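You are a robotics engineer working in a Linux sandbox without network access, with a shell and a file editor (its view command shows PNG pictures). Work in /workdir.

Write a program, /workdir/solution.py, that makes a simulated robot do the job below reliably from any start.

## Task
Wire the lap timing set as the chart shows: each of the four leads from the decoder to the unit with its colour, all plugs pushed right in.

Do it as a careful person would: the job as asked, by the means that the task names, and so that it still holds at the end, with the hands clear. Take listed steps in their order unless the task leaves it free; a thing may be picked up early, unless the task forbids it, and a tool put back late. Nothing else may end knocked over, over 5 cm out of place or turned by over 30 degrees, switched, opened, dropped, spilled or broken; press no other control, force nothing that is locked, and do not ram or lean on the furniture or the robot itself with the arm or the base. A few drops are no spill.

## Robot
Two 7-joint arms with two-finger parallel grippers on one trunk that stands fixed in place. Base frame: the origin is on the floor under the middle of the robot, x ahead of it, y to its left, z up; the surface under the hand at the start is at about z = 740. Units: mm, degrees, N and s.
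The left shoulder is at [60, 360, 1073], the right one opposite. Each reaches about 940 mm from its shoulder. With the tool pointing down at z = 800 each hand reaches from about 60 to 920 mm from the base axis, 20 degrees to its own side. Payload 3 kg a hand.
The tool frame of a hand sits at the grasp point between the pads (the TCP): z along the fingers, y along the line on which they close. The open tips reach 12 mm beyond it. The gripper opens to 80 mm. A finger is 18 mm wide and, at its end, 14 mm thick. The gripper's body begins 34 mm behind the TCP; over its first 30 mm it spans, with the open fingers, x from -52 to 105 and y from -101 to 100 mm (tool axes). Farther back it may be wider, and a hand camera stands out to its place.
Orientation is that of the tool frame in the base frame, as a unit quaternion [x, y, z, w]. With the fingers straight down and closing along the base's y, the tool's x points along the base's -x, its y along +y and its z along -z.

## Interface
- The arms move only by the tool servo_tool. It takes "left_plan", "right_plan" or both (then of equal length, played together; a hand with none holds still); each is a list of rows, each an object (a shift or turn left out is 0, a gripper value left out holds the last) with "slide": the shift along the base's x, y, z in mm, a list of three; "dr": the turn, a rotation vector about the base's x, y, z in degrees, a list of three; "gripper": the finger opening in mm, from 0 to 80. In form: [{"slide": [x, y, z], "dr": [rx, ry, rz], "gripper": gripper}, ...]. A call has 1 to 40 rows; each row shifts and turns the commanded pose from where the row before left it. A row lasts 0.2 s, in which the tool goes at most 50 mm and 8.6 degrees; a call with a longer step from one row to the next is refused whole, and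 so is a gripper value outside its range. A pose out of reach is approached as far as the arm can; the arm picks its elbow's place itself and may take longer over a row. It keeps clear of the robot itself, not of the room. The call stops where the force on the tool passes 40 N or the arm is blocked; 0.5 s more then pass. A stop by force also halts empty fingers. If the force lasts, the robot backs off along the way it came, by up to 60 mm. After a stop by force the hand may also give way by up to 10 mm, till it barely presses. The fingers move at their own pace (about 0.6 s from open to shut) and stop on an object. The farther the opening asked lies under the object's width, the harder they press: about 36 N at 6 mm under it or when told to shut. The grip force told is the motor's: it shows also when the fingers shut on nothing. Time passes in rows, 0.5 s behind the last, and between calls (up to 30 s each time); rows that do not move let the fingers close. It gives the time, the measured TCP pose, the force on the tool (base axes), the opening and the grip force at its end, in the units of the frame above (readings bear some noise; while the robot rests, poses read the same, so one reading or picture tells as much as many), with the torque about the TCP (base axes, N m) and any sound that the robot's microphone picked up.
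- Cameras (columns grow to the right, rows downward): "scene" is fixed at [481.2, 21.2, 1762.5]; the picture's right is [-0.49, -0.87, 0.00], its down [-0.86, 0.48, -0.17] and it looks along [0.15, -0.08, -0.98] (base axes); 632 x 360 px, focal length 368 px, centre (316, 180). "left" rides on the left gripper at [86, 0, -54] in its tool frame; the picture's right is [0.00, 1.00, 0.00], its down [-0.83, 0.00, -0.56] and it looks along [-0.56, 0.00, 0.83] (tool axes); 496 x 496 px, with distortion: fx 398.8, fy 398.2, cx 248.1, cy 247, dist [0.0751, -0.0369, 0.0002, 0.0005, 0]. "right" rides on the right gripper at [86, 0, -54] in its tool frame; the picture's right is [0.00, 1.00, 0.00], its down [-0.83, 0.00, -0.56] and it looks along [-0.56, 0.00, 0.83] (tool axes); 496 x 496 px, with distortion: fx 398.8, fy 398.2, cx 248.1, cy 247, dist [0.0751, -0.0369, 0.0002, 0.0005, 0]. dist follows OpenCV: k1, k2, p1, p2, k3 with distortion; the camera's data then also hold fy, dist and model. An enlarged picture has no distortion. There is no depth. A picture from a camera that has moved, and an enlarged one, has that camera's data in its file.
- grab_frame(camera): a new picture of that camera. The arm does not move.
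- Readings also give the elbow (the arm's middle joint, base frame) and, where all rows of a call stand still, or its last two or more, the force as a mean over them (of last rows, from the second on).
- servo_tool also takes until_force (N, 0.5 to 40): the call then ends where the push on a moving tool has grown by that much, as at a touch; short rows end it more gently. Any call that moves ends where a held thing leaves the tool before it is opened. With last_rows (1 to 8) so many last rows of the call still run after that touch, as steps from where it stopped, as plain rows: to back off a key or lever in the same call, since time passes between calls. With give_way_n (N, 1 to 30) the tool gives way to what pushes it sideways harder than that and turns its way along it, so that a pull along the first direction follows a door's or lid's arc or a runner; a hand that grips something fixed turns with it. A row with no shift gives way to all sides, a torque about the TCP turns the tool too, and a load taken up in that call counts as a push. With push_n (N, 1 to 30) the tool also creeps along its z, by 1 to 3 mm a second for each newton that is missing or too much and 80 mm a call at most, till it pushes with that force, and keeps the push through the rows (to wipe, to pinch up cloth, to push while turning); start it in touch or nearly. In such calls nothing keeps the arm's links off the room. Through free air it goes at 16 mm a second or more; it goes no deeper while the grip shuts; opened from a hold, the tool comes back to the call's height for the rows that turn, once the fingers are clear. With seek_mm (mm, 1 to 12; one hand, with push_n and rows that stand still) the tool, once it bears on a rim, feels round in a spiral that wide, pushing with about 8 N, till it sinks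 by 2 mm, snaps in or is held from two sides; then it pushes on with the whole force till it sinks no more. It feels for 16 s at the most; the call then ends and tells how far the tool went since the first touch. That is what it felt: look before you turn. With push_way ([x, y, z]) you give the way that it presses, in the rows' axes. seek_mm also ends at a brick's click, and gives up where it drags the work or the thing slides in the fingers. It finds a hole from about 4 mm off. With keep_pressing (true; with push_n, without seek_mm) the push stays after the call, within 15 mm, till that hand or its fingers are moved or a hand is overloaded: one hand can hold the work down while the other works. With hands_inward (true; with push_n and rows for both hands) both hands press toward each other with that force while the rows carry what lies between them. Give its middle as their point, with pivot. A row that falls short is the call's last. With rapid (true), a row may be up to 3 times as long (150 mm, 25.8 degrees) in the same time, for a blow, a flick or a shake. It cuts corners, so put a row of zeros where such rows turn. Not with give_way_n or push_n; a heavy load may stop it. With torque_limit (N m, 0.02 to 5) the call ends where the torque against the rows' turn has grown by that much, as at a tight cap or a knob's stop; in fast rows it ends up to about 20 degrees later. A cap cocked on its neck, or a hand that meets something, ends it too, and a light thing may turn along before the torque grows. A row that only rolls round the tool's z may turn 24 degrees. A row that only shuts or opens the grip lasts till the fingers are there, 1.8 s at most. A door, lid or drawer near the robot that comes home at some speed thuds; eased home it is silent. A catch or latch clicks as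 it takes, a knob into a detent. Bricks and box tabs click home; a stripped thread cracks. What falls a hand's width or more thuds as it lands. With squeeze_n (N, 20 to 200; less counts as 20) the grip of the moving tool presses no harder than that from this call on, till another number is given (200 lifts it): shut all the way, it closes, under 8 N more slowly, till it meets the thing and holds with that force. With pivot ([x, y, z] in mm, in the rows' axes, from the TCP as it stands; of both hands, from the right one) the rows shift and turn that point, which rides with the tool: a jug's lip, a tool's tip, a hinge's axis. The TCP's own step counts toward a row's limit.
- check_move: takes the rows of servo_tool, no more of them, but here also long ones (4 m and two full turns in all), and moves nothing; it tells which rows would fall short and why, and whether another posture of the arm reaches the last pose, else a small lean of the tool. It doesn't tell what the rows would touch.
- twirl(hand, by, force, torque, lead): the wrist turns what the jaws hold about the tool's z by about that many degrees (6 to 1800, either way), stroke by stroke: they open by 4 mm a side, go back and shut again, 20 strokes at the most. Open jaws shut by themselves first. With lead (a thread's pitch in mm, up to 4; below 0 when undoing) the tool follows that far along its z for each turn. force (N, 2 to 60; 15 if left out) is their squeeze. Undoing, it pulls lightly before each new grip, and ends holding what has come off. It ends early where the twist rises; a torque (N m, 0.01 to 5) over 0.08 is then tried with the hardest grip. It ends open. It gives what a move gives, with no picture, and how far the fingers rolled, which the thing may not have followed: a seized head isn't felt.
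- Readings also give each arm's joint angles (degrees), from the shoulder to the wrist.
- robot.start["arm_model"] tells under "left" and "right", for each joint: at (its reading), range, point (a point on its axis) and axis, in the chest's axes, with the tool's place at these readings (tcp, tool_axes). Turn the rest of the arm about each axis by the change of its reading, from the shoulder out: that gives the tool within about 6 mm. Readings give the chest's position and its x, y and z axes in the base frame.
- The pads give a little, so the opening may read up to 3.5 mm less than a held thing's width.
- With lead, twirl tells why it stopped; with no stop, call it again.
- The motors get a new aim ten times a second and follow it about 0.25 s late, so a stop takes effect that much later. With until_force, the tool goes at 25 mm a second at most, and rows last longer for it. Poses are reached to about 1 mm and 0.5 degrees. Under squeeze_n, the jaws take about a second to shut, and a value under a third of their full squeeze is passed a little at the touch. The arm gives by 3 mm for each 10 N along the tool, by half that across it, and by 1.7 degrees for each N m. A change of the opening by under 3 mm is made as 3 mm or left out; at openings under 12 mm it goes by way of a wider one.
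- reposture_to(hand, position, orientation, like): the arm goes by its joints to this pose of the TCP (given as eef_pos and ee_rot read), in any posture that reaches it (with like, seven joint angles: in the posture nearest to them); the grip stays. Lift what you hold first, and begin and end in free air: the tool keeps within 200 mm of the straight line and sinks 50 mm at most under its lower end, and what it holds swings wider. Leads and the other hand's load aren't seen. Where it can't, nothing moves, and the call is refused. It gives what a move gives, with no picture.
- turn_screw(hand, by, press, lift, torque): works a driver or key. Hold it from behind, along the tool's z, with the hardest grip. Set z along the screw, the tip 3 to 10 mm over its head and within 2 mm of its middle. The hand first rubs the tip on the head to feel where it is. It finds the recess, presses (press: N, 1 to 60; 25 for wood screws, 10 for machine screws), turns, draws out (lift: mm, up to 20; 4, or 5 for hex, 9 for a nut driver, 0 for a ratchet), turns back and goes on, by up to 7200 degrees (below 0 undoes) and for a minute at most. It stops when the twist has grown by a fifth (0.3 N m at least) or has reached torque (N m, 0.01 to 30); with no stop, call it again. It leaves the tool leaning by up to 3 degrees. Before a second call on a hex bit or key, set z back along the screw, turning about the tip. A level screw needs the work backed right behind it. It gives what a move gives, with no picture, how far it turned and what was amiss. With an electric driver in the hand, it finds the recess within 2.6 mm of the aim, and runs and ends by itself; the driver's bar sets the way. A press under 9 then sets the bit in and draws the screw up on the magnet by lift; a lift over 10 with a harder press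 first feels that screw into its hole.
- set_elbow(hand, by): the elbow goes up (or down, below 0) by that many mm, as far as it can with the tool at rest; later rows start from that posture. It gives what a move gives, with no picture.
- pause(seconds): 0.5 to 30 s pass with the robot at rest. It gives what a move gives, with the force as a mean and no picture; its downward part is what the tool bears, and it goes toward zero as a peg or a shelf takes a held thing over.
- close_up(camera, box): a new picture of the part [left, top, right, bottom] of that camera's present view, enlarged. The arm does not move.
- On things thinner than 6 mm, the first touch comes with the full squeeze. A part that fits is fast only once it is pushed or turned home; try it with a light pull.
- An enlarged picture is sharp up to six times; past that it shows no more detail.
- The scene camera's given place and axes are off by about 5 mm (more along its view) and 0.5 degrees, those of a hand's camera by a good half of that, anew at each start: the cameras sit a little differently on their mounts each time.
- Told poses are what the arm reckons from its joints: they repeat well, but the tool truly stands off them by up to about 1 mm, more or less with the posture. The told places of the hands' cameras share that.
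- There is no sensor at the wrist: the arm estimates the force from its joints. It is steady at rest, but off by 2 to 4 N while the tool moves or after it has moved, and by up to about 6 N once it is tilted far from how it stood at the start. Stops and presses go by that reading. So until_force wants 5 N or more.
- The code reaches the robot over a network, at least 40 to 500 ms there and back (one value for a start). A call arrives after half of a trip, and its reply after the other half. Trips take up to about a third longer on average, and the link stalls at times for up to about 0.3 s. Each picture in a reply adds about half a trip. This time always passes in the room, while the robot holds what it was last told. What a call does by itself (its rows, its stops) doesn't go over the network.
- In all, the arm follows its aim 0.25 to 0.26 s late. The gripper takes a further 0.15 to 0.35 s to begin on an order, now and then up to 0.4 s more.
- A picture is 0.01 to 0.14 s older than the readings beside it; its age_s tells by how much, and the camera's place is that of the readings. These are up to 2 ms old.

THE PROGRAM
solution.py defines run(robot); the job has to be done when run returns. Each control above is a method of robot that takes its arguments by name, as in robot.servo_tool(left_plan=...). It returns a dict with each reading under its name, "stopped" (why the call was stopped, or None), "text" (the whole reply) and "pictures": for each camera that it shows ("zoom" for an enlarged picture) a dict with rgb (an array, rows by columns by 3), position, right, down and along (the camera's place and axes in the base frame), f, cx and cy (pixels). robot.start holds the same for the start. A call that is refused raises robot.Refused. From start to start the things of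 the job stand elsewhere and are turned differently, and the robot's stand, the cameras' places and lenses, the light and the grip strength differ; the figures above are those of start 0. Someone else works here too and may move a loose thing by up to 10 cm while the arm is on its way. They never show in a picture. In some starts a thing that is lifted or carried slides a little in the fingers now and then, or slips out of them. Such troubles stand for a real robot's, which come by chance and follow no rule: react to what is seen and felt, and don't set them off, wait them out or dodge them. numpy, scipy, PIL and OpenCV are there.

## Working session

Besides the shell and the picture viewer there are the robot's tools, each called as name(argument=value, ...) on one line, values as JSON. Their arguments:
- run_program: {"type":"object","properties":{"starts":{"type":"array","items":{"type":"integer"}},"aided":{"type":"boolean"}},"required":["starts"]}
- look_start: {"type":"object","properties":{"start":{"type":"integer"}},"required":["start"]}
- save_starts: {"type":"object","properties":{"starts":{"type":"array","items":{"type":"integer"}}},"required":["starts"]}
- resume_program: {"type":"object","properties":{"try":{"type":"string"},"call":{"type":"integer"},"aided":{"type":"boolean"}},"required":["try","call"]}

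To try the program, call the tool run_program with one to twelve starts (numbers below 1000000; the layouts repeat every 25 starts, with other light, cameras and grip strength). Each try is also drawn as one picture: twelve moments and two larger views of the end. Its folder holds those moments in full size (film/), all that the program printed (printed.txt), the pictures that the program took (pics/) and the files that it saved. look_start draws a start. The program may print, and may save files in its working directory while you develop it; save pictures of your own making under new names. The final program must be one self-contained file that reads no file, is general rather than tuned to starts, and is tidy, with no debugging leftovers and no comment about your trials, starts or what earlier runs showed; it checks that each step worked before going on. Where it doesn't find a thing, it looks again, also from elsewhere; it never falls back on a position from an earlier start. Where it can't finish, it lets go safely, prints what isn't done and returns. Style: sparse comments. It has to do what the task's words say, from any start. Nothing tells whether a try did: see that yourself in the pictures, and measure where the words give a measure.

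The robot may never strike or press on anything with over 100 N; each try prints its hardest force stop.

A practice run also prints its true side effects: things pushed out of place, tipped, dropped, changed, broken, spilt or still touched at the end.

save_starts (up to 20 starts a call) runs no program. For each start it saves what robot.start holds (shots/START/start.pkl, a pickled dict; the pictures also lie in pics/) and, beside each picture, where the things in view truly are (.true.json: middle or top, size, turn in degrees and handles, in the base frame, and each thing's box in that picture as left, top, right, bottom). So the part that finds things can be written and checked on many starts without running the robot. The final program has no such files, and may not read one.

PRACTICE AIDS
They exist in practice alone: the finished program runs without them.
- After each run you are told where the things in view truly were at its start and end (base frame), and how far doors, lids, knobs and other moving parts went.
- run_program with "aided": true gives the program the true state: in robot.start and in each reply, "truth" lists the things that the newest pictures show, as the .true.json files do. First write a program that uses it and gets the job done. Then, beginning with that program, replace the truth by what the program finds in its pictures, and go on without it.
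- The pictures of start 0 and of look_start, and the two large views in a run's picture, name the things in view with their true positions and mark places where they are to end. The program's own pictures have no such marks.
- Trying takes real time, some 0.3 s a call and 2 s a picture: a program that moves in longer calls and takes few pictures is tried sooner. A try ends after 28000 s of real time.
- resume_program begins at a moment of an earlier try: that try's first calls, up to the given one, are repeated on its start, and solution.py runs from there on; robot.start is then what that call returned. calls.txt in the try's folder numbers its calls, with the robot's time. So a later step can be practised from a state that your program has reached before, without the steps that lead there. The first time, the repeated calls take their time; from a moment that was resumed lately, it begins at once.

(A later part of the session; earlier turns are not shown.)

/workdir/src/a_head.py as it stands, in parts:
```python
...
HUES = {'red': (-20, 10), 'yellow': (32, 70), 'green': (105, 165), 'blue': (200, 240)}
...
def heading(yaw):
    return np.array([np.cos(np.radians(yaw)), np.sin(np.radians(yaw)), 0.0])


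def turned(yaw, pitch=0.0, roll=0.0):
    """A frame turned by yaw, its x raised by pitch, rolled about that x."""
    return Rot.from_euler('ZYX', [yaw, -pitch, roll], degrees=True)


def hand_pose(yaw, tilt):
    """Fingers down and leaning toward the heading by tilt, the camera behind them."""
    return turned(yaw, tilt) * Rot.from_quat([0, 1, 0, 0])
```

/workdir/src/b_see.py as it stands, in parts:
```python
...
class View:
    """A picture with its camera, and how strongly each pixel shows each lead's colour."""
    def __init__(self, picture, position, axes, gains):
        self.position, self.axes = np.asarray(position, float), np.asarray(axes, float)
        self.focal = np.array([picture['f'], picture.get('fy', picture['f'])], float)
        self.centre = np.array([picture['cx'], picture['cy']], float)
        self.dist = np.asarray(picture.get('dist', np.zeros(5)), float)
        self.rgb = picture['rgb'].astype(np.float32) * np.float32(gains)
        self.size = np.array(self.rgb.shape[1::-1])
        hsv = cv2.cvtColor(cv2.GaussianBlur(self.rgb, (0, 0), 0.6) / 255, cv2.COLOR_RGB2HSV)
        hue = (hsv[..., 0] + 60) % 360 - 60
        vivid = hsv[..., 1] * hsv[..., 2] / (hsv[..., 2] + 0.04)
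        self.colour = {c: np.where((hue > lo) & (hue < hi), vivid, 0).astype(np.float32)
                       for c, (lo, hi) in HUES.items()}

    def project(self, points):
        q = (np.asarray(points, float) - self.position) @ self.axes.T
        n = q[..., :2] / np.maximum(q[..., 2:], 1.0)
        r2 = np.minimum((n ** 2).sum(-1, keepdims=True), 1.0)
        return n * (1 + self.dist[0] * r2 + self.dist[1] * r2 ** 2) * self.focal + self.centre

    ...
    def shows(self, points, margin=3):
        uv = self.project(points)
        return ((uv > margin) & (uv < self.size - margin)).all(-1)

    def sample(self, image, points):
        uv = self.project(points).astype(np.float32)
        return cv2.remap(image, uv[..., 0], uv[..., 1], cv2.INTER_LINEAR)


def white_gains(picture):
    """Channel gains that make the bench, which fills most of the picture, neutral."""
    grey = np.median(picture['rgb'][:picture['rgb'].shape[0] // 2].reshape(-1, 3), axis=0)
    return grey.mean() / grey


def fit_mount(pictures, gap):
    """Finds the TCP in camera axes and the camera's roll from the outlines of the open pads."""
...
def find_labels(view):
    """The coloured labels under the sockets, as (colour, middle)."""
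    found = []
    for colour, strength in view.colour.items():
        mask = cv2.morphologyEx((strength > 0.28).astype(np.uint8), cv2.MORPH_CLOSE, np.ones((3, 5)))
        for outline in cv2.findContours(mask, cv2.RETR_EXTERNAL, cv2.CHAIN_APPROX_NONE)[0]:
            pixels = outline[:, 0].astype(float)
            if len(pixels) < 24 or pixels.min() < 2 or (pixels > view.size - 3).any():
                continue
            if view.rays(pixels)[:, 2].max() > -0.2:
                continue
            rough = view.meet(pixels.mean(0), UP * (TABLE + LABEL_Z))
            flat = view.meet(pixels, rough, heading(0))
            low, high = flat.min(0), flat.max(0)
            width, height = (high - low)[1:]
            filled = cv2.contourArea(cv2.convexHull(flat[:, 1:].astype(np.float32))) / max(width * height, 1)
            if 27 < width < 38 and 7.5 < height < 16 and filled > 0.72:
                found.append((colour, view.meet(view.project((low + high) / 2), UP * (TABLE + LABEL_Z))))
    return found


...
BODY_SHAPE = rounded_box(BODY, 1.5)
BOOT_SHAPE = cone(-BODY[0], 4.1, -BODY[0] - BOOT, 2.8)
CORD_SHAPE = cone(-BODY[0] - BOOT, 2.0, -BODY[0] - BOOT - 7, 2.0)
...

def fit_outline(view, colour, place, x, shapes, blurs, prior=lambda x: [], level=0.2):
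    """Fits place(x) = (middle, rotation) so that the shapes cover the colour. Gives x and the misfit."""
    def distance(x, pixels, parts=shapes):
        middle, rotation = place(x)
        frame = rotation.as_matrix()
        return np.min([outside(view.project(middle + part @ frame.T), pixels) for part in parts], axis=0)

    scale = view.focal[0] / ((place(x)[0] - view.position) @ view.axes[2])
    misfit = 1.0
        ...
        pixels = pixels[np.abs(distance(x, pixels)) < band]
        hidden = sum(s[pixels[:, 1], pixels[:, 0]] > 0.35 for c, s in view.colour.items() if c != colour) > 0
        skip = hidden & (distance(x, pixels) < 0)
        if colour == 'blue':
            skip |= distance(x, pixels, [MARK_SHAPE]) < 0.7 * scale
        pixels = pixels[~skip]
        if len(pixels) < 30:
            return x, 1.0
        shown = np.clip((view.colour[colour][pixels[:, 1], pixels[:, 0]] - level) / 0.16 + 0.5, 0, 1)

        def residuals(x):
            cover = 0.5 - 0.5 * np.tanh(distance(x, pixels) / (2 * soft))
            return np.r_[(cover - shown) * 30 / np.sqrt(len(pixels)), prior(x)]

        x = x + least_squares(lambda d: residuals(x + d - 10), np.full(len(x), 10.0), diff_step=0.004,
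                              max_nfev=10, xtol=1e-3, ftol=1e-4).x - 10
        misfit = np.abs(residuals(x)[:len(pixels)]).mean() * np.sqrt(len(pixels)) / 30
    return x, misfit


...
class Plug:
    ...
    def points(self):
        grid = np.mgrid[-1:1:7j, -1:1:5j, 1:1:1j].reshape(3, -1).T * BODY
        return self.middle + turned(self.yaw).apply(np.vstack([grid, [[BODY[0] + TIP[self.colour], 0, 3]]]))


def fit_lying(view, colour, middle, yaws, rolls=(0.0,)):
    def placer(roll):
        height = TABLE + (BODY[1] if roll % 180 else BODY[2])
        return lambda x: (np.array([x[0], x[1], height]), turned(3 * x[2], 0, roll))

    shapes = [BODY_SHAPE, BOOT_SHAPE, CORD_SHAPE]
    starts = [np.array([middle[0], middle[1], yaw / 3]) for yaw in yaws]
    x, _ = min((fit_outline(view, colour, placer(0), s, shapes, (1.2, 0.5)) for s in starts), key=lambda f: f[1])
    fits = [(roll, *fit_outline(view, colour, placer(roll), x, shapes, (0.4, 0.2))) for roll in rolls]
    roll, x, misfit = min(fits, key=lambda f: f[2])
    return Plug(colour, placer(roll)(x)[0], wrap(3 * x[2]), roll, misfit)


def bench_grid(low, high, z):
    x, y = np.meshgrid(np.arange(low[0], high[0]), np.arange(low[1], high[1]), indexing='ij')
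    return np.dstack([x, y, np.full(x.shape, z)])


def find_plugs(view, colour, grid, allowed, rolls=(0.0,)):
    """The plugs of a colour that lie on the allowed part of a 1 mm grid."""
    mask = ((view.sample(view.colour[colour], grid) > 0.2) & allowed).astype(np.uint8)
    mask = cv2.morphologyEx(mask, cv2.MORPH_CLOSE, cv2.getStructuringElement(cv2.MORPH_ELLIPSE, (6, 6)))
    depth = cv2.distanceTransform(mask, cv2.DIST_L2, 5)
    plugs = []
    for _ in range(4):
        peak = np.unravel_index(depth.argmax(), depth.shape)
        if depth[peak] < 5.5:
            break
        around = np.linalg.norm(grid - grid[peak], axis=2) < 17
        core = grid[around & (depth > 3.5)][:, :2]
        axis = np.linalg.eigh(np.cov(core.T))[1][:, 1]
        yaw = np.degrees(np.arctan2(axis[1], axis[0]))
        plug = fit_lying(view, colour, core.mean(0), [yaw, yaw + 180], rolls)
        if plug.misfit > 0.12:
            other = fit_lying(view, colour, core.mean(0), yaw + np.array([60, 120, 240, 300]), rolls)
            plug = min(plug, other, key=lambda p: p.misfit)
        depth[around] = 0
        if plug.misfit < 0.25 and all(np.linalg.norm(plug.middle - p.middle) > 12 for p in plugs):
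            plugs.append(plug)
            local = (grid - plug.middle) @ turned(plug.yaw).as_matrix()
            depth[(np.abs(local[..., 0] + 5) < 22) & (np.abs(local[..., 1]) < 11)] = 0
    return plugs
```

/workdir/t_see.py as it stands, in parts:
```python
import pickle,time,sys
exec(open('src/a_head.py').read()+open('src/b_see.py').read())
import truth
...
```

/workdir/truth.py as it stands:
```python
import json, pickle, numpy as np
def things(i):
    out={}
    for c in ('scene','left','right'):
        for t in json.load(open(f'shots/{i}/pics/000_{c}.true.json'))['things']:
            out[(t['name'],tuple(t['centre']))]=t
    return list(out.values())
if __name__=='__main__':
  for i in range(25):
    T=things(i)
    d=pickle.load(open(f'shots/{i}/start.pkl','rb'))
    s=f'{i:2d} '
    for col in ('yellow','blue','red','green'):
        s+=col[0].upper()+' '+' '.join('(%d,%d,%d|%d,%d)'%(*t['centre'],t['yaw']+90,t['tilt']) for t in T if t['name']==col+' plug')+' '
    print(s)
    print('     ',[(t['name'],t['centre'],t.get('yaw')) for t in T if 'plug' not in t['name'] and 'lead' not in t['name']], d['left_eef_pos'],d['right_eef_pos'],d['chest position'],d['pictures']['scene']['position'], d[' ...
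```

View /workdir/v/a.png

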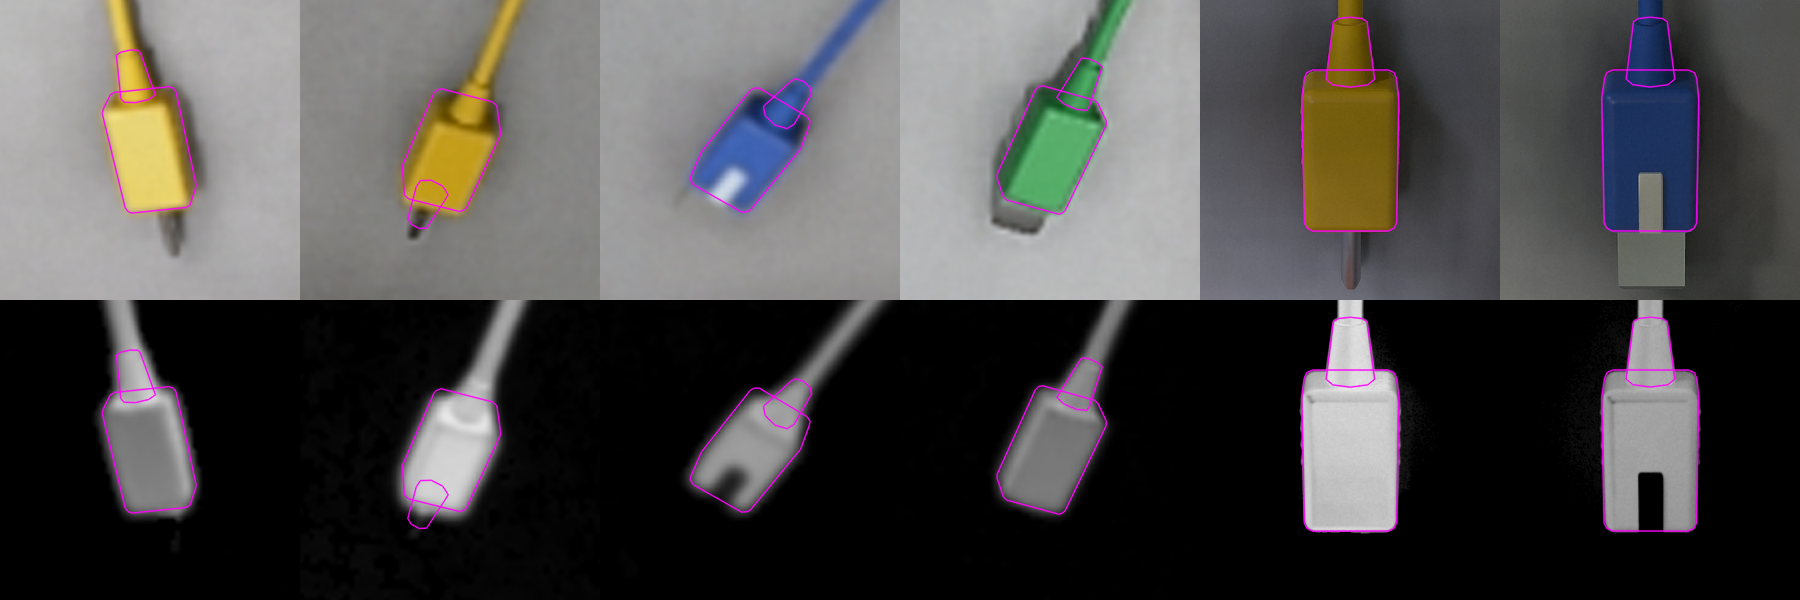

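```bash
cd /workdir; python3 - <<'E'
s=open('src/b_see.py').read()
s=s.replace("""                       for c, (lo, hi) in HUES.items()}

    def project""","""                       for c, (lo, hi) in HUES.items()}
        self.cover = {}
        for colour, strength in self.colour.items():
            full = np.clip(cv2.dilate(strength, np.ones((5, 5))), 0.32, 0.7)
            self.cover[colour] = np.clip((strength / full - 0.5) / 0.5 + 0.5, 0, 1)

    def project""")
s=s.replace(", prior=lambda x: [], level=0.2):",", prior=lambda x: []):")
s=s.replace("shown = np.clip((view.colour[colour][pixels[:, 1], pixels[:, 0]] - level) / 0.16 + 0.5, 0, 1)","shown = view.cover[colour][pixels[:, 1], pixels[:, 0]]")
s=s.replace("cover = 0.5 - 0.5 * np.tanh(distance(x, pixels) / (2 * soft))","cover = 0.5 - 0.5 * np.tanh(distance(x, pixels) / (1.5 * soft))")
s=s.replace("""        misfit = np.abs(residuals(x)[:len(pixels)]).mean() * np.sqrt(len(pixels)) / 30
""","""        misfit = np.sum(residuals(x)[:len(pixels)] ** 2) / 900 * band / (2.5 * scale)
""")
s=s.replace("""    shapes = [BODY_SHAPE, BOOT_SHAPE, CORD_SHAPE]
    starts = [np.array([middle[0], middle[1], yaw / 3]) for yaw in yaws]
    x, _ = min((fit_outline(view, colour, placer(0), s, shapes, (1.2, 0.5)) for s in starts), key=lambda f: f[1])
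    fits = [(roll, *fit_outline(view, colour, placer(roll), x, shapes, (0.4, 0.2))) for roll in rolls]
""","""    def boot_shown(x):
        middle, rotation = placer(0)(x)
        spots = np.mgrid[-26:-18:5j, -1.5:1.5:3j, 0:0:1j].reshape(3, -1).T
        return view.sample(view.cover[colour], (middle + rotation.apply(spots))[None]).mean()

    shapes = [BODY_SHAPE, BOOT_SHAPE, CORD_SHAPE]
    starts = [np.array([middle[0], middle[1], yaw / 3]) for yaw in yaws]
    x, _ = min((fit_outline(view, colour, placer(0), s, shapes[:1], (1.2, 0.5)) for s in starts), key=lambda f: f[1])
    x = max((x, x + [0, 0, 60]), key=boot_shown)
    fits = [(roll, *fit_outline(view, colour, placer(roll), x, shapes, (0.5, 0.2))) for roll in rolls]
""")
s=s.replace("""[yaw, yaw + 180], rolls)
        if plug.misfit > 0.12:
            other = fit_lying(view, colour, core.mean(0), yaw + np.array([60, 120, 240, 300]), rolls)""","""[yaw], rolls)
        if plug.misfit > 0.06:
            other = fit_lying(view, colour, core.mean(0), yaw + np.array([45, 90, 135]), rolls)""")
s=s.replace("if plug.misfit < 0.25 and","if plug.misfit < 0.2 and")
s=s.replace("(strength > 0.28)","(strength > 0.2)")
s=s.replace("if 27 < width < 38 and 7.5 < height < 16 and","if 27 < width < 39 and 7.5 < height < 18 and")
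open('src/b_see.py','w').write(s)
E
python3 t_see.py | cut -c1-220
```

```text
0 0.48 rl(767,248) yl(766,148) yl(767,52) rl(767,12) gl(767,-28) br(766,-66) br(765,-171) gr(766,-276)
1 0.49 rl(764,200) yl(764,100) yl(763,6) rr(764,-35) gr(765,-75) br(765,-115) br(764,-220) gr(765,-325)
2 0.42 rl(766,148) yl(766,-47) br(765,-164) br(765,-269) gr(764,-374)
3 0.44 rl(763,249) yl(763,149) yl(763,55) rr(761,15) rl(763,15) gr(762,-24) br(762,-64) br(762,-169) gr(763,-274)
   BAD 4 right green Plug(colour='green', middle=array([ 579.9, -185.6,  746.5]), yaw=np.float64(164.08532991328912), roll=0.0, misfit=np.float64(0.14446601683619797)) [   0.4    0.3 -179.9   14.4] [307.5  12. ]
4 0.41 rl(764,300) yl(765,105) br(765,-14) br(765,-119) gr(766,-224)
5 0.52 rl(763,252) yl(763,152) yl(763,58) rl(763,18) rr(766,15) gl(763,-22) gr(765,-25) br(765,-65) br(764,-170) gr(764,-275)
6 0.42 rl(764,201) yl(764,102) yl(765,7) rl(765,-33) rr(766,-36) gr(766,-76) br(765,-116) br(766,-221) gr(765,-326)
7 0.37 rl(762,301) yl(762,201) yr(763,104) rr(764,64) gr(763,24) br(763,-17) br(763,-121) gr(763,-226)
8 0.39 rl(766,251) yl(766,151) yl(766,56) rl(766,16) gr(766,-23) br(766,-63) br(766,-168) gr(767,-273)
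9 0.37 rl(766,252) yl(765,152) yl(766,57) rl(766,18) gl(766,-23) br(765,-64) br(765,-170) gr(765,-275)
10 0.4 rl(764,298) yl(765,198) yl(764,103) br(765,-16) br(764,-121)
   BAD 11 left red Plug(colour='red', middle=array([693.8,   9.6, 746.5]), yaw=np.float64(-1.37198089963465), roll=0.0, misfit=np.float64(0.04063663767460204)) [ 4.8  0.6 -1.4  4.1] [  9.3 330.9]
11 0.24 rl(771,302) yl(771,201) yl(771,106) br(765,-121) gr(765,-226)
   BAD 12 left red Plug(colour='red', middle=array([677.4, -50.7, 746.5]), yaw=np.float64(4.188882232213359), roll=0.0, misfit=np.float64(0.04780701294457895)) [-1.6  4.3 -0.8  4.8] [ 16.2 252.6]
12 0.34 rl(762,253) yl(763,153) yl(763,59) rl(762,20) gl(763,-20) bl(763,-60) br(765,-62) br(766,-167) gr(765,-273)
13 0.37 rl(761,301) yl(762,202) yl(761,108) rl(761,68) rr(766,64) gl(762,28) gr(766,24) br(766,-16) br(766,-121) gr(766,-226)
14 0.42 rl(764,249) yl(764,150) yl(765,54) rl(764,15) gr(764,-24) gl(764,-25) br(765,-64) br(765,-169) gr(765,-274)
15 0.41 rl(765,249) yl(765,149) yr(763,54) yl(765,54) rr(763,14) rl(765,14) gr(763,-26) br(764,-66) br(764,-171) gr(763,-275)
16 0.36 rl(763,349) yl(762,250) yl(762,155) rl(762,115) rr(768,113) gl(762,76) gr(768,73) bl(762,36) br(768,33) br(768,-72) gr(768,-178)
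17 0.35 rl(769,251) yl(769,150) yl(769,55) rl(769,15) gr(766,-25) br(766,-65) br(767,-170) gr(768,-276)
18 0.44 rl(763,149) yl(764,49) yr(764,-44) yl(764,-45) rr(765,-84) br(764,-164) br(765,-269) gr(766,-374)
19 0.42 rl(762,250) yl(763,150) yl(763,55) rr(764,12) gr(764,-28) br(764,-68) br(763,-172) gr(763,-277)
20 0.36 rl(764,248) yl(764,148) yl(764,53) rl(764,13) gr(765,-26) gl(764,-27) br(765,-66) bl(764,-68) br(764,-171) gr(765,-276)
21 0.36 rl(762,251) yl(762,152) yl(762,57) rl(762,17) gr(765,-26) br(764,-66) br(765,-171) gr(765,-275)
22 0.33 rl(764,250) yl(765,150) yl(765,55) rl(765,15) br(766,-169) gr(766,-274)
23 0.35 rl(765,248) yl(764,53) rr(764,18) rl(764,13) gr(765,-22) gl(764,-28) br(765,-63) br(765,-168) gr(765,-273)
   BAD 24 left red Plug(colour='red', middle=array([ 713.6, -140.4,  746.5]), yaw=np.float64(178.9166583116903), roll=0.0, misfit=np.float64(0.15534531748045907)) [ -6.4  -0.4 179.9  15.5] [  2.5 274.8]
   BAD 24 left blue Plug(colour='blue', middle=array([681.7,  23.2, 746.5]), yaw=np.float64(-38.737802901955206), roll=0.0, misfit=np.float64(0.049576682922015884)) [-5.1  0.2  0.3  5. ] [137.3 252.5]
   BAD 24 left blue Plug(colour='blue', middle=array([639.7, -32.4, 746.5]), yaw=np.float64(-38.522233668905415), roll=0.0, misfit=np.float64(0.047099603471956984)) [-4.2 -0.3 -0.5  4.7] [ 80.1 221.4]
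24 0.35 rl(759,149) yl(760,49) yl(760,-45) rl(760,-85) br(765,-166) br(765,-270) gr(765,-375)
198 [-0.5 -0.2  0.   4.4] [1.4 1.2 1.2 1.3] [3.8 3.1 3.4 9.4]
```

```bash
cd /workdir; cat > src/c_near.py <<'E'
@dataclass
class Socket:
    colour: str
    point: np.ndarray
    yaw: float
    on_decoder: bool
    seated: bool = False

    def __post_init__(self):
        self.inward, self.left = heading(self.yaw), heading(self.yaw + 90)

    def __str__(self):
        return f"{self.colour} socket of the {'decoder' if self.on_decoder else 'unit'}"


def fit_socket(view, socket, reach=7.0):
    """The middle of the socket's dark mouth, and how clearly it showed."""
    across, high = HOLE[socket.colour]
    if socket.colour in ROUND:
        angle = np.linspace(0, 2 * np.pi, 32, endpoint=False)
        normals = np.c_[np.cos(angle), np.sin(angle)]
        rim = normals * across
    else:
        run = np.linspace(-0.8, 0.8, 10)
        rim = np.vstack([np.c_[run * across, np.full(10, s * high)] for s in (1, -1)]
                        + [np.c_[np.full(10, s * across), run * high] for s in (1, -1)])
        normals = np.repeat([[0, 1], [0, -1], [1, 0], [-1, 0]], 10, axis=0)
    plane = np.array([socket.left, UP])
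    bright = cv2.GaussianBlur(np.log(view.rgb.mean(2) + 15), (0, 0), 1.2)

    def best(around, span, step, width):
        shifts = around + np.mgrid[-span:span + 0.01:step, -span:span + 0.01:step].reshape(2, -1).T
        outer, inner = (view.sample(bright, socket.point + (shifts[:, None] + rim + k * width * normals) @ plane)
                        for k in (1, -1))
        score = np.tanh(3 * (outer - inner)).mean(1)
        top = score > score.max() - 0.03
        top &= np.linalg.norm(shifts - shifts[score.argmax()], axis=1) < 1
        return shifts[top].mean(0), score.max()

    shift, _ = best(np.zeros(2), reach, 0.2, 0.45)
    shift, score = best(shift, 0.6, 0.05, 0.4)
    return socket.point + shift @ plane, score


def fit_held(view, colour, middle, rotation, frame):
    """Refits a held plug from its expected pose; frame is level, with x along the plug."""
    def place(x):
        return middle + frame.apply(x[:3] * [2, 1, 1]), Rot.from_rotvec(frame.apply([0, -2 * x[3], 0]), True) * rotation

    x, misfit = fit_outline(view, colour, place, np.zeros(4), [BODY_SHAPE], (1.5, 0.6, 0.25, 0.1),
                            prior=lambda x: [0.1 * x[0], 0.25 * x[3]])
    return (*place(x), misfit, x * [2, 1, 1, 2])


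E
cat > src/d_arm.py <<'E'
# ---------------------------------------------------------------- moving

ROW_S = 0.2
FAST, SLOW = 230.0, 90.0
SIDES = {'left': 1, 'right': -1}


class Hand:
    """One arm with its camera. Keeps the commanded pose, from which the rows count."""

    def __init__(self, robot, side):
        self.robot, self.side, self.sign = robot, side, SIDES[side]
        self.read(robot.start)
        self.aim = (self.position, self.rotation)
        self.tcp_in_camera, self.roll, self.gains = TCP_IN_CAMERA, np.eye(3), np.ones(3)

    def read(self, reply):
        self.position = np.array(reply[f'{self.side}_eef_pos'], float)
        self.rotation = Rot.from_quat(reply[f'{self.side}_ee_rot'])
        self.force = np.array(reply[f'{self.side}_wrist_force'], float)
        self.gap = float(reply[f'{self.side}_finger_gap'])

    def rows(self, path, grip=None):
        """Rows through the path's (position, rotation, speed) points."""
        rows, (position, rotation) = [], self.aim
        for goal, goal_rotation, speed in path:
            shift, turn = goal - position, (goal_rotation * rotation.inv()).as_rotvec(degrees=True)
            count = int(max(1, np.ceil(np.linalg.norm(shift) / (speed * ROW_S)), np.ceil(np.linalg.norm(turn) / 8.4)))
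            rows += [{'slide': (shift / count).tolist(), 'dr': (turn / count).tolist()} for _ in range(count)]
            position, rotation = goal, goal_rotation
        if grip is not None:
            rows = rows or [{}]
            rows[0]['gripper'] = float(grip)
        return rows

    def played(self, rows, reply):
        self.read(reply)
        position, rotation = self.aim
        for row in rows:
            position = position + row.get('slide', 0.0)
            rotation = Rot.from_rotvec(row.get('dr', [0, 0, 0]), degrees=True) * rotation
        stop = reply['stopped'] or ''
        if "row's line" in stop:
            way = position - self.aim[0]
            self.aim = (self.aim[0] + way * ((self.position - self.aim[0]) @ way) / max(way @ way, 1e-6), self.aim[1])
        elif stop:
            self.aim = (self.position, self.rotation)
        else:
            self.aim = (position, rotation)

    def view(self, picture):
        axes = np.array([picture['right'], picture['down'], picture['along']], float)
        return View(picture, self.position - self.tcp_in_camera @ axes, self.roll @ axes, self.gains)

    def picture(self, box=None):
        if box is None:
            return self.robot.grab_frame(camera=self.side)['pictures'][self.side]
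        return self.robot.close_up(camera=self.side, box=[int(b) for b in box])['pictures']['zoom']


E
cat > exp1.py <<'E'
def extra(r):
    return [l[:110] for l in r['text'].split('\n') if not l.startswith(('left_', 'right_', 'chest', 'time', 'left joints', 'right joints', 'stops so'))]

class Exp:
    def __init__(s, robot):
        s.robot = robot
        s.hands = {k: Hand(robot, k) for k in SIDES}
    def play(s, plans, **kw):
        n = max(len(r) for r in plans.values())
        for i in range(0, n, 40):
            part = {h: (r + [{}] * n)[:n][i:i + 40] for h, r in plans.items()}
            reply = s.robot.servo_tool(**{h.side + '_plan': r for h, r in part.items()}, **kw)
            for h in s.hands.values():
                h.played(part[h], reply) if h in part else h.read(reply)
        h = next(iter(plans))
        print('  t%.1f' % reply['time'], h.side[0], h.position, 'err', np.round(h.position - h.aim[0], 1), 'F', h.force, 'g', h.gap, reply[h.side + '_gripper_force'], extra(reply))
        return reply
    def go(s, h, path, grip=None, **kw):
        return s.play({h: h.rows(path, grip)}, **kw)
    def survey(s):
        s.play({h: h.rows([(np.r_[h.aim[0][:2], max(h.aim[0][2], 900)], h.aim[1], FAST), (np.array([540, s.yc + 170 * h.sign, 1090.]), hand_pose(0, -12), FAST)], 80) for h in s.hands.values()})
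        views = [h.view(h.picture()) for h in s.hands.values()]
        plugs = []
        for v, h in zip(views, s.hands.values()):
            grid = bench_grid((380, s.yc - 15 if h.sign > 0 else s.yc - 450), (s.face - 3, s.yc + 450 if h.sign > 0 else s.yc + 15), 750)
            for c in HUES:
                plugs += [p for p in find_plugs(v, c, grid, v.shows(grid)) if (p.middle[1] - s.yc) * h.sign > 0 and p.middle[0] < 745]
        print('plugs', [(p.colour[0], *np.round(p.middle[:2]).astype(int).tolist(), int(p.yaw), round(float(p.misfit), 2)) for p in plugs])
        return plugs
    def setup(s):
        s.play({h: h.rows([(np.array([560, 170. * h.sign, 960]), hand_pose(0, 10), FAST)]) for h in s.hands.values()})
        labels = []
        for h in s.hands.values():
            p = h.picture()
            h.gains = white_gains(p)
            h.tcp_in_camera, h.roll, sc = fit_mount([s.robot.start['pictures'][h.side], p], h.gap)
            print('mount', h.side, h.tcp_in_camera, sc, h.gains)
            labels += find_labels(h.view(p))
        print(labels)
        s.sockets = []
        for c, p in labels:
            if p[0] < 800 and not any(np.linalg.norm(p[:2] - k.point[:2]) < 15 for k in s.sockets):
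                s.sockets.append(Socket(c, np.r_[p[:2], TABLE + SOCKET_Z], 0, False))
        s.yc = np.mean([k.point[1] for k in s.sockets]); s.face = np.mean([k.point[0] for k in s.sockets])
    def seat(s, h, plug, k, tilt, back):
        o = [x for x in s.hands.values() if x is not h][0]
        a = heading(plug.yaw)
        s.play({h: h.rows([(np.r_[(plug.middle + 0 * a)[:2], 885], hand_pose(plug.yaw, -5), FAST)], 28), o: o.rows([(np.array([470, 400. * o.sign, 1090]), hand_pose(0, 0), FAST)])})
        v = h.view(h.picture())
        plug = fit_lying(v, plug.colour, plug.middle, [plug.yaw], (0., 90.)); print(plug)
        a = heading(plug.yaw); R = hand_pose(plug.yaw, tilt)
        g = plug.middle + a * (13 - back); g[2] = 755
        s.go(h, [(g + 70 * UP - 15 * a, R, FAST), (g + 20 * UP, R, 130), (g + 8 * UP, R, 60)])
        s.go(h, [(g - 6 * UP, R, 25)], until_force=6)
        zt = h.position[2]; print('touch', zt)
        s.go(h, [(np.r_[g[:2], zt + 1], R, 25)])
        s.go(h, [], grip=0)
        rel = h.rotation.inv().apply(plug.middle - h.position); relR = h.rotation.inv() * turned(plug.yaw)
        rel[1] = 0
        R = hand_pose(k.yaw, tilt)
        def tcp(front, dz):
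            return k.point - k.inward * (front + 13) + dz * UP - R.apply(rel)
        pre = tcp(TIP[k.colour] + 20, -14)
        s.go(h, [(np.r_[h.aim[0][:2] - [10, 0], 825], h.aim[1], SLOW), (np.r_[pre[:2] - [15, 0], 825], R, 150), (pre, R, SLOW)])
        v = h.view(h.picture([158, 310, 338, 490]))
        m, rot, mis, x = fit_held(v, k.colour, h.position + h.rotation.apply(rel), h.rotation * relR, turned(k.yaw))
        sp, sc = fit_socket(v, k)
        print('held', x, mis, 'socket', sp, sp - k.point, sc, 'pose', h.position.tolist(), h.rotation.as_quat().tolist(), 'rel', rel.tolist())
        tip = m + rot.apply([13 + TIP[k.colour], 0, 0])
        p0 = h.position + sp - tip
        s.go(h, [(p0 - 6 * k.inward, R, 60)])
        print('contact expected at', p0, 'home at', p0[0] + TIP[k.colour])
        for d in np.arange(-2, TIP[k.colour] + 9, 1.5):
            r = s.go(h, [(p0 + d * k.inward, R, 60)])
            if 'snap' in r['text'] or 'click' in r['text'] or r['stopped'] or h.force[0] < -32: break
        if 'heard' not in r['text']:
            s.go(h, [(p0 - 3 * k.inward, R, 60)])
            r = s.play({h: [{}] * 3}, push_n=25, seek_mm=5, push_way=k.inward.tolist())
        s.go(h, [(h.position, h.aim[1], 60)], grip=25)
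        s.go(h, [(h.aim[0] + [-12, 0, 30], R, SLOW), (h.aim[0] + [-50, 0, 90], R, 150)])
        k.seated = True

def run(robot):
    np.set_printoptions(precision=1, suppress=True, linewidth=200)
    e = Exp(robot); e.setup()
    for c, lead_left in (('yellow', False), ('blue', False), ('red', True), ('green', True)):
        for left in (lead_left, not lead_left):
            P = [p for p in e.survey() if p.colour == c]
            K = sorted([k for k in e.sockets if k.colour == c], key=lambda k: k.point[1])
            k = K[int(left)]; p = sorted(P, key=lambda p: p.middle[1])[-int(left)]
            if p.middle[0] + 100 * abs(np.sin(np.radians(p.yaw))) - 6 > 760:
                print('cannot', p); continue
            h = e.hands['left' if k.point[1] + p.middle[1] > 0 else 'right']
            tall = c in ('yellow', 'blue') and abs(k.point[1] - e.yc) > 100
            print('==', c, k.point, h.side, tall)
            e.seat(h, p, k, *((30, 23.5) if tall else (22, 16)))
    e.survey()
E
cat src/[a-d]_*.py exp1.py > solution.py
```

```text
(no output)
```

run_program(starts=[15], aided=true)

```text
start 15: the program crashed; ended at 252 s after 183 calls; force stops 4, the hardest at 44 N; side effects: none; picture: runs/008_start15/film.png
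truly, at the start (base frame, mm): red lead middle [578.0, -53.0, 743.0]; red plug middle [697.0, -48.0, 746.0], turned -104.0 degrees; red plug middle [680.0, -116.0, 746.0], turned -104.0 degrees; yellow lead middle [505.0, 259.0, 743.0]; yellow plug middle [624.0, 277.0, 746.0], turned -99.0 degrees; yellow plug middle [614.0, 207.0, 746.0], turned -99.0 degrees; blue lead middle [551.0, 106.0, 743.0]; blue plug middle [668.0, 78.0, 746.0], turned -120.0 degrees; blue plug middle [633.0, 18.0, 746.0], turned -120.0 degrees; green lead middle [604.0, -342.0, 743.0]; green plug middle [676.0, -247.0, 746.0], turned -54.0 degrees; green plug middle [716.0, -304.0, 746.0], turned -54.0 degrees
truly, at the end (base frame, mm): red lead middle [614.0, -37.0, 743.0]; red plug middle [733.0, -90.0, 746.0], turned -121.0 degrees; red plug middle [682.0, -108.0, 746.0], turned -113.0 degrees; yellow lead middle [659.0, 205.0, 760.0]; yellow plug middle [753.0, 150.0, 780.0], turned -91.0 degrees; yellow plug middle [729.0, 159.0, 746.0], turned -90.0 degrees; blue lead middle [662.0, -55.0, 755.0]; blue plug middle [751.0, -64.0, 780.0], turned -92.0 degrees; blue plug middle [727.0, -185.0, 747.0], turned -122.0 degrees; green lead middle [604.0, -342.0, 743.0]; green plug middle [676.0, -247.0, 746.0], turned -54.0 degrees; green plug middle [716.0, -304.0, 746.0], turned -54.0 degrees; wiring chart middle [950.0, -5.0, 926.0], turned -90.0 degrees
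.1 []
Plug(colour='green', middle=array([ 675.7, -247.5,  746.5]), yaw=np.float64(35.6058757640003), roll=0.0, misfit=np.float64(0.008966354100307064))
  t242.8 r [ 741.5 -258.   819.7] err [0. 0. 0.] F [-0.5  1.4  3.3] g 28.1 0.1 ['stopped in row 6 (right hand): the force on the tool passed its limit at 40 N (the readings are from after the']
  t243.8 r [ 740.6 -258.2  819.3] err [-0.3 -0.3  0.2] F [-0.5 -1.4  2. ] g 28.5 0.0 ['stopped in row 3 (right hand): the force on the tool changed by as much as was asked; the commanded pose now l']
touch 819.3
  t247.9 r [ 674.5 -249.3  820.4] err [ 1.3 -0.1  0.1] F [ 0.4 -0.3 -0.4] g 28.5 0.1 []
  t249.1 r [ 674.5 -249.2  820.3] err [1.3 0.  0. ] F [ 0.4 -0.1 -0.4] g 0.0 18.3 []
  t252.0 r [721.1 -25.8 839.8] err [0.9 0.2 0. ] F [-0.3  1.   0.5] g 0.0 18.1 []
Traceback (most recent call last):
  File "solution.py", line 498, in run
    e.seat(h, p, k, *((30, 23.5) if tall else (22, 16)))
    ~~~~~~^^^^^^^^^^^^^^^^^^^^^^^^^^^^^^^^^^^^^^^^^^^^^^
  File "solution.py", line 468, in seat
    m, rot, mis, x = fit_held(v, k.colour, h.position + h.rotation.apply(rel), h.rotation * relR, turned(k.yaw))
                     ~~~~~~~~^^^^^^^^^^^^^^^^^^^^^^^^^^^^^^^^^^^^^^^^^^^^^^^^^^^^^^^^^^^^^^^^^^^^^^^^^^^^^^^^^^^
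  File "solution.py", line 338, in fit_held
    x, misfit = fit_outline(view, colour, place, np.zeros(4), [BODY_SHAPE], (1.5, 0.6, 0.25, 0.1),
                ~~~~~~~~~~~^^^^^^^^^^^^^^^^^^^^^^^^^^^^^^^^^^^^^^^^^^^^^^^^^^^^^^^^^^^^^^^^^^^^^^^
  File "solution.py", line 202, in fit_outline
    pixels = np.mgrid[low[0]:high[0]:step, low[1]:high[1]:step].reshape(2, -1).T
             ~~~~~~~~^^^^^^^^^^^^^^^^^^^^^^^^^^^^^^^^^^^^^^^^^^
ValueError: negative dimensions are not allowed
```

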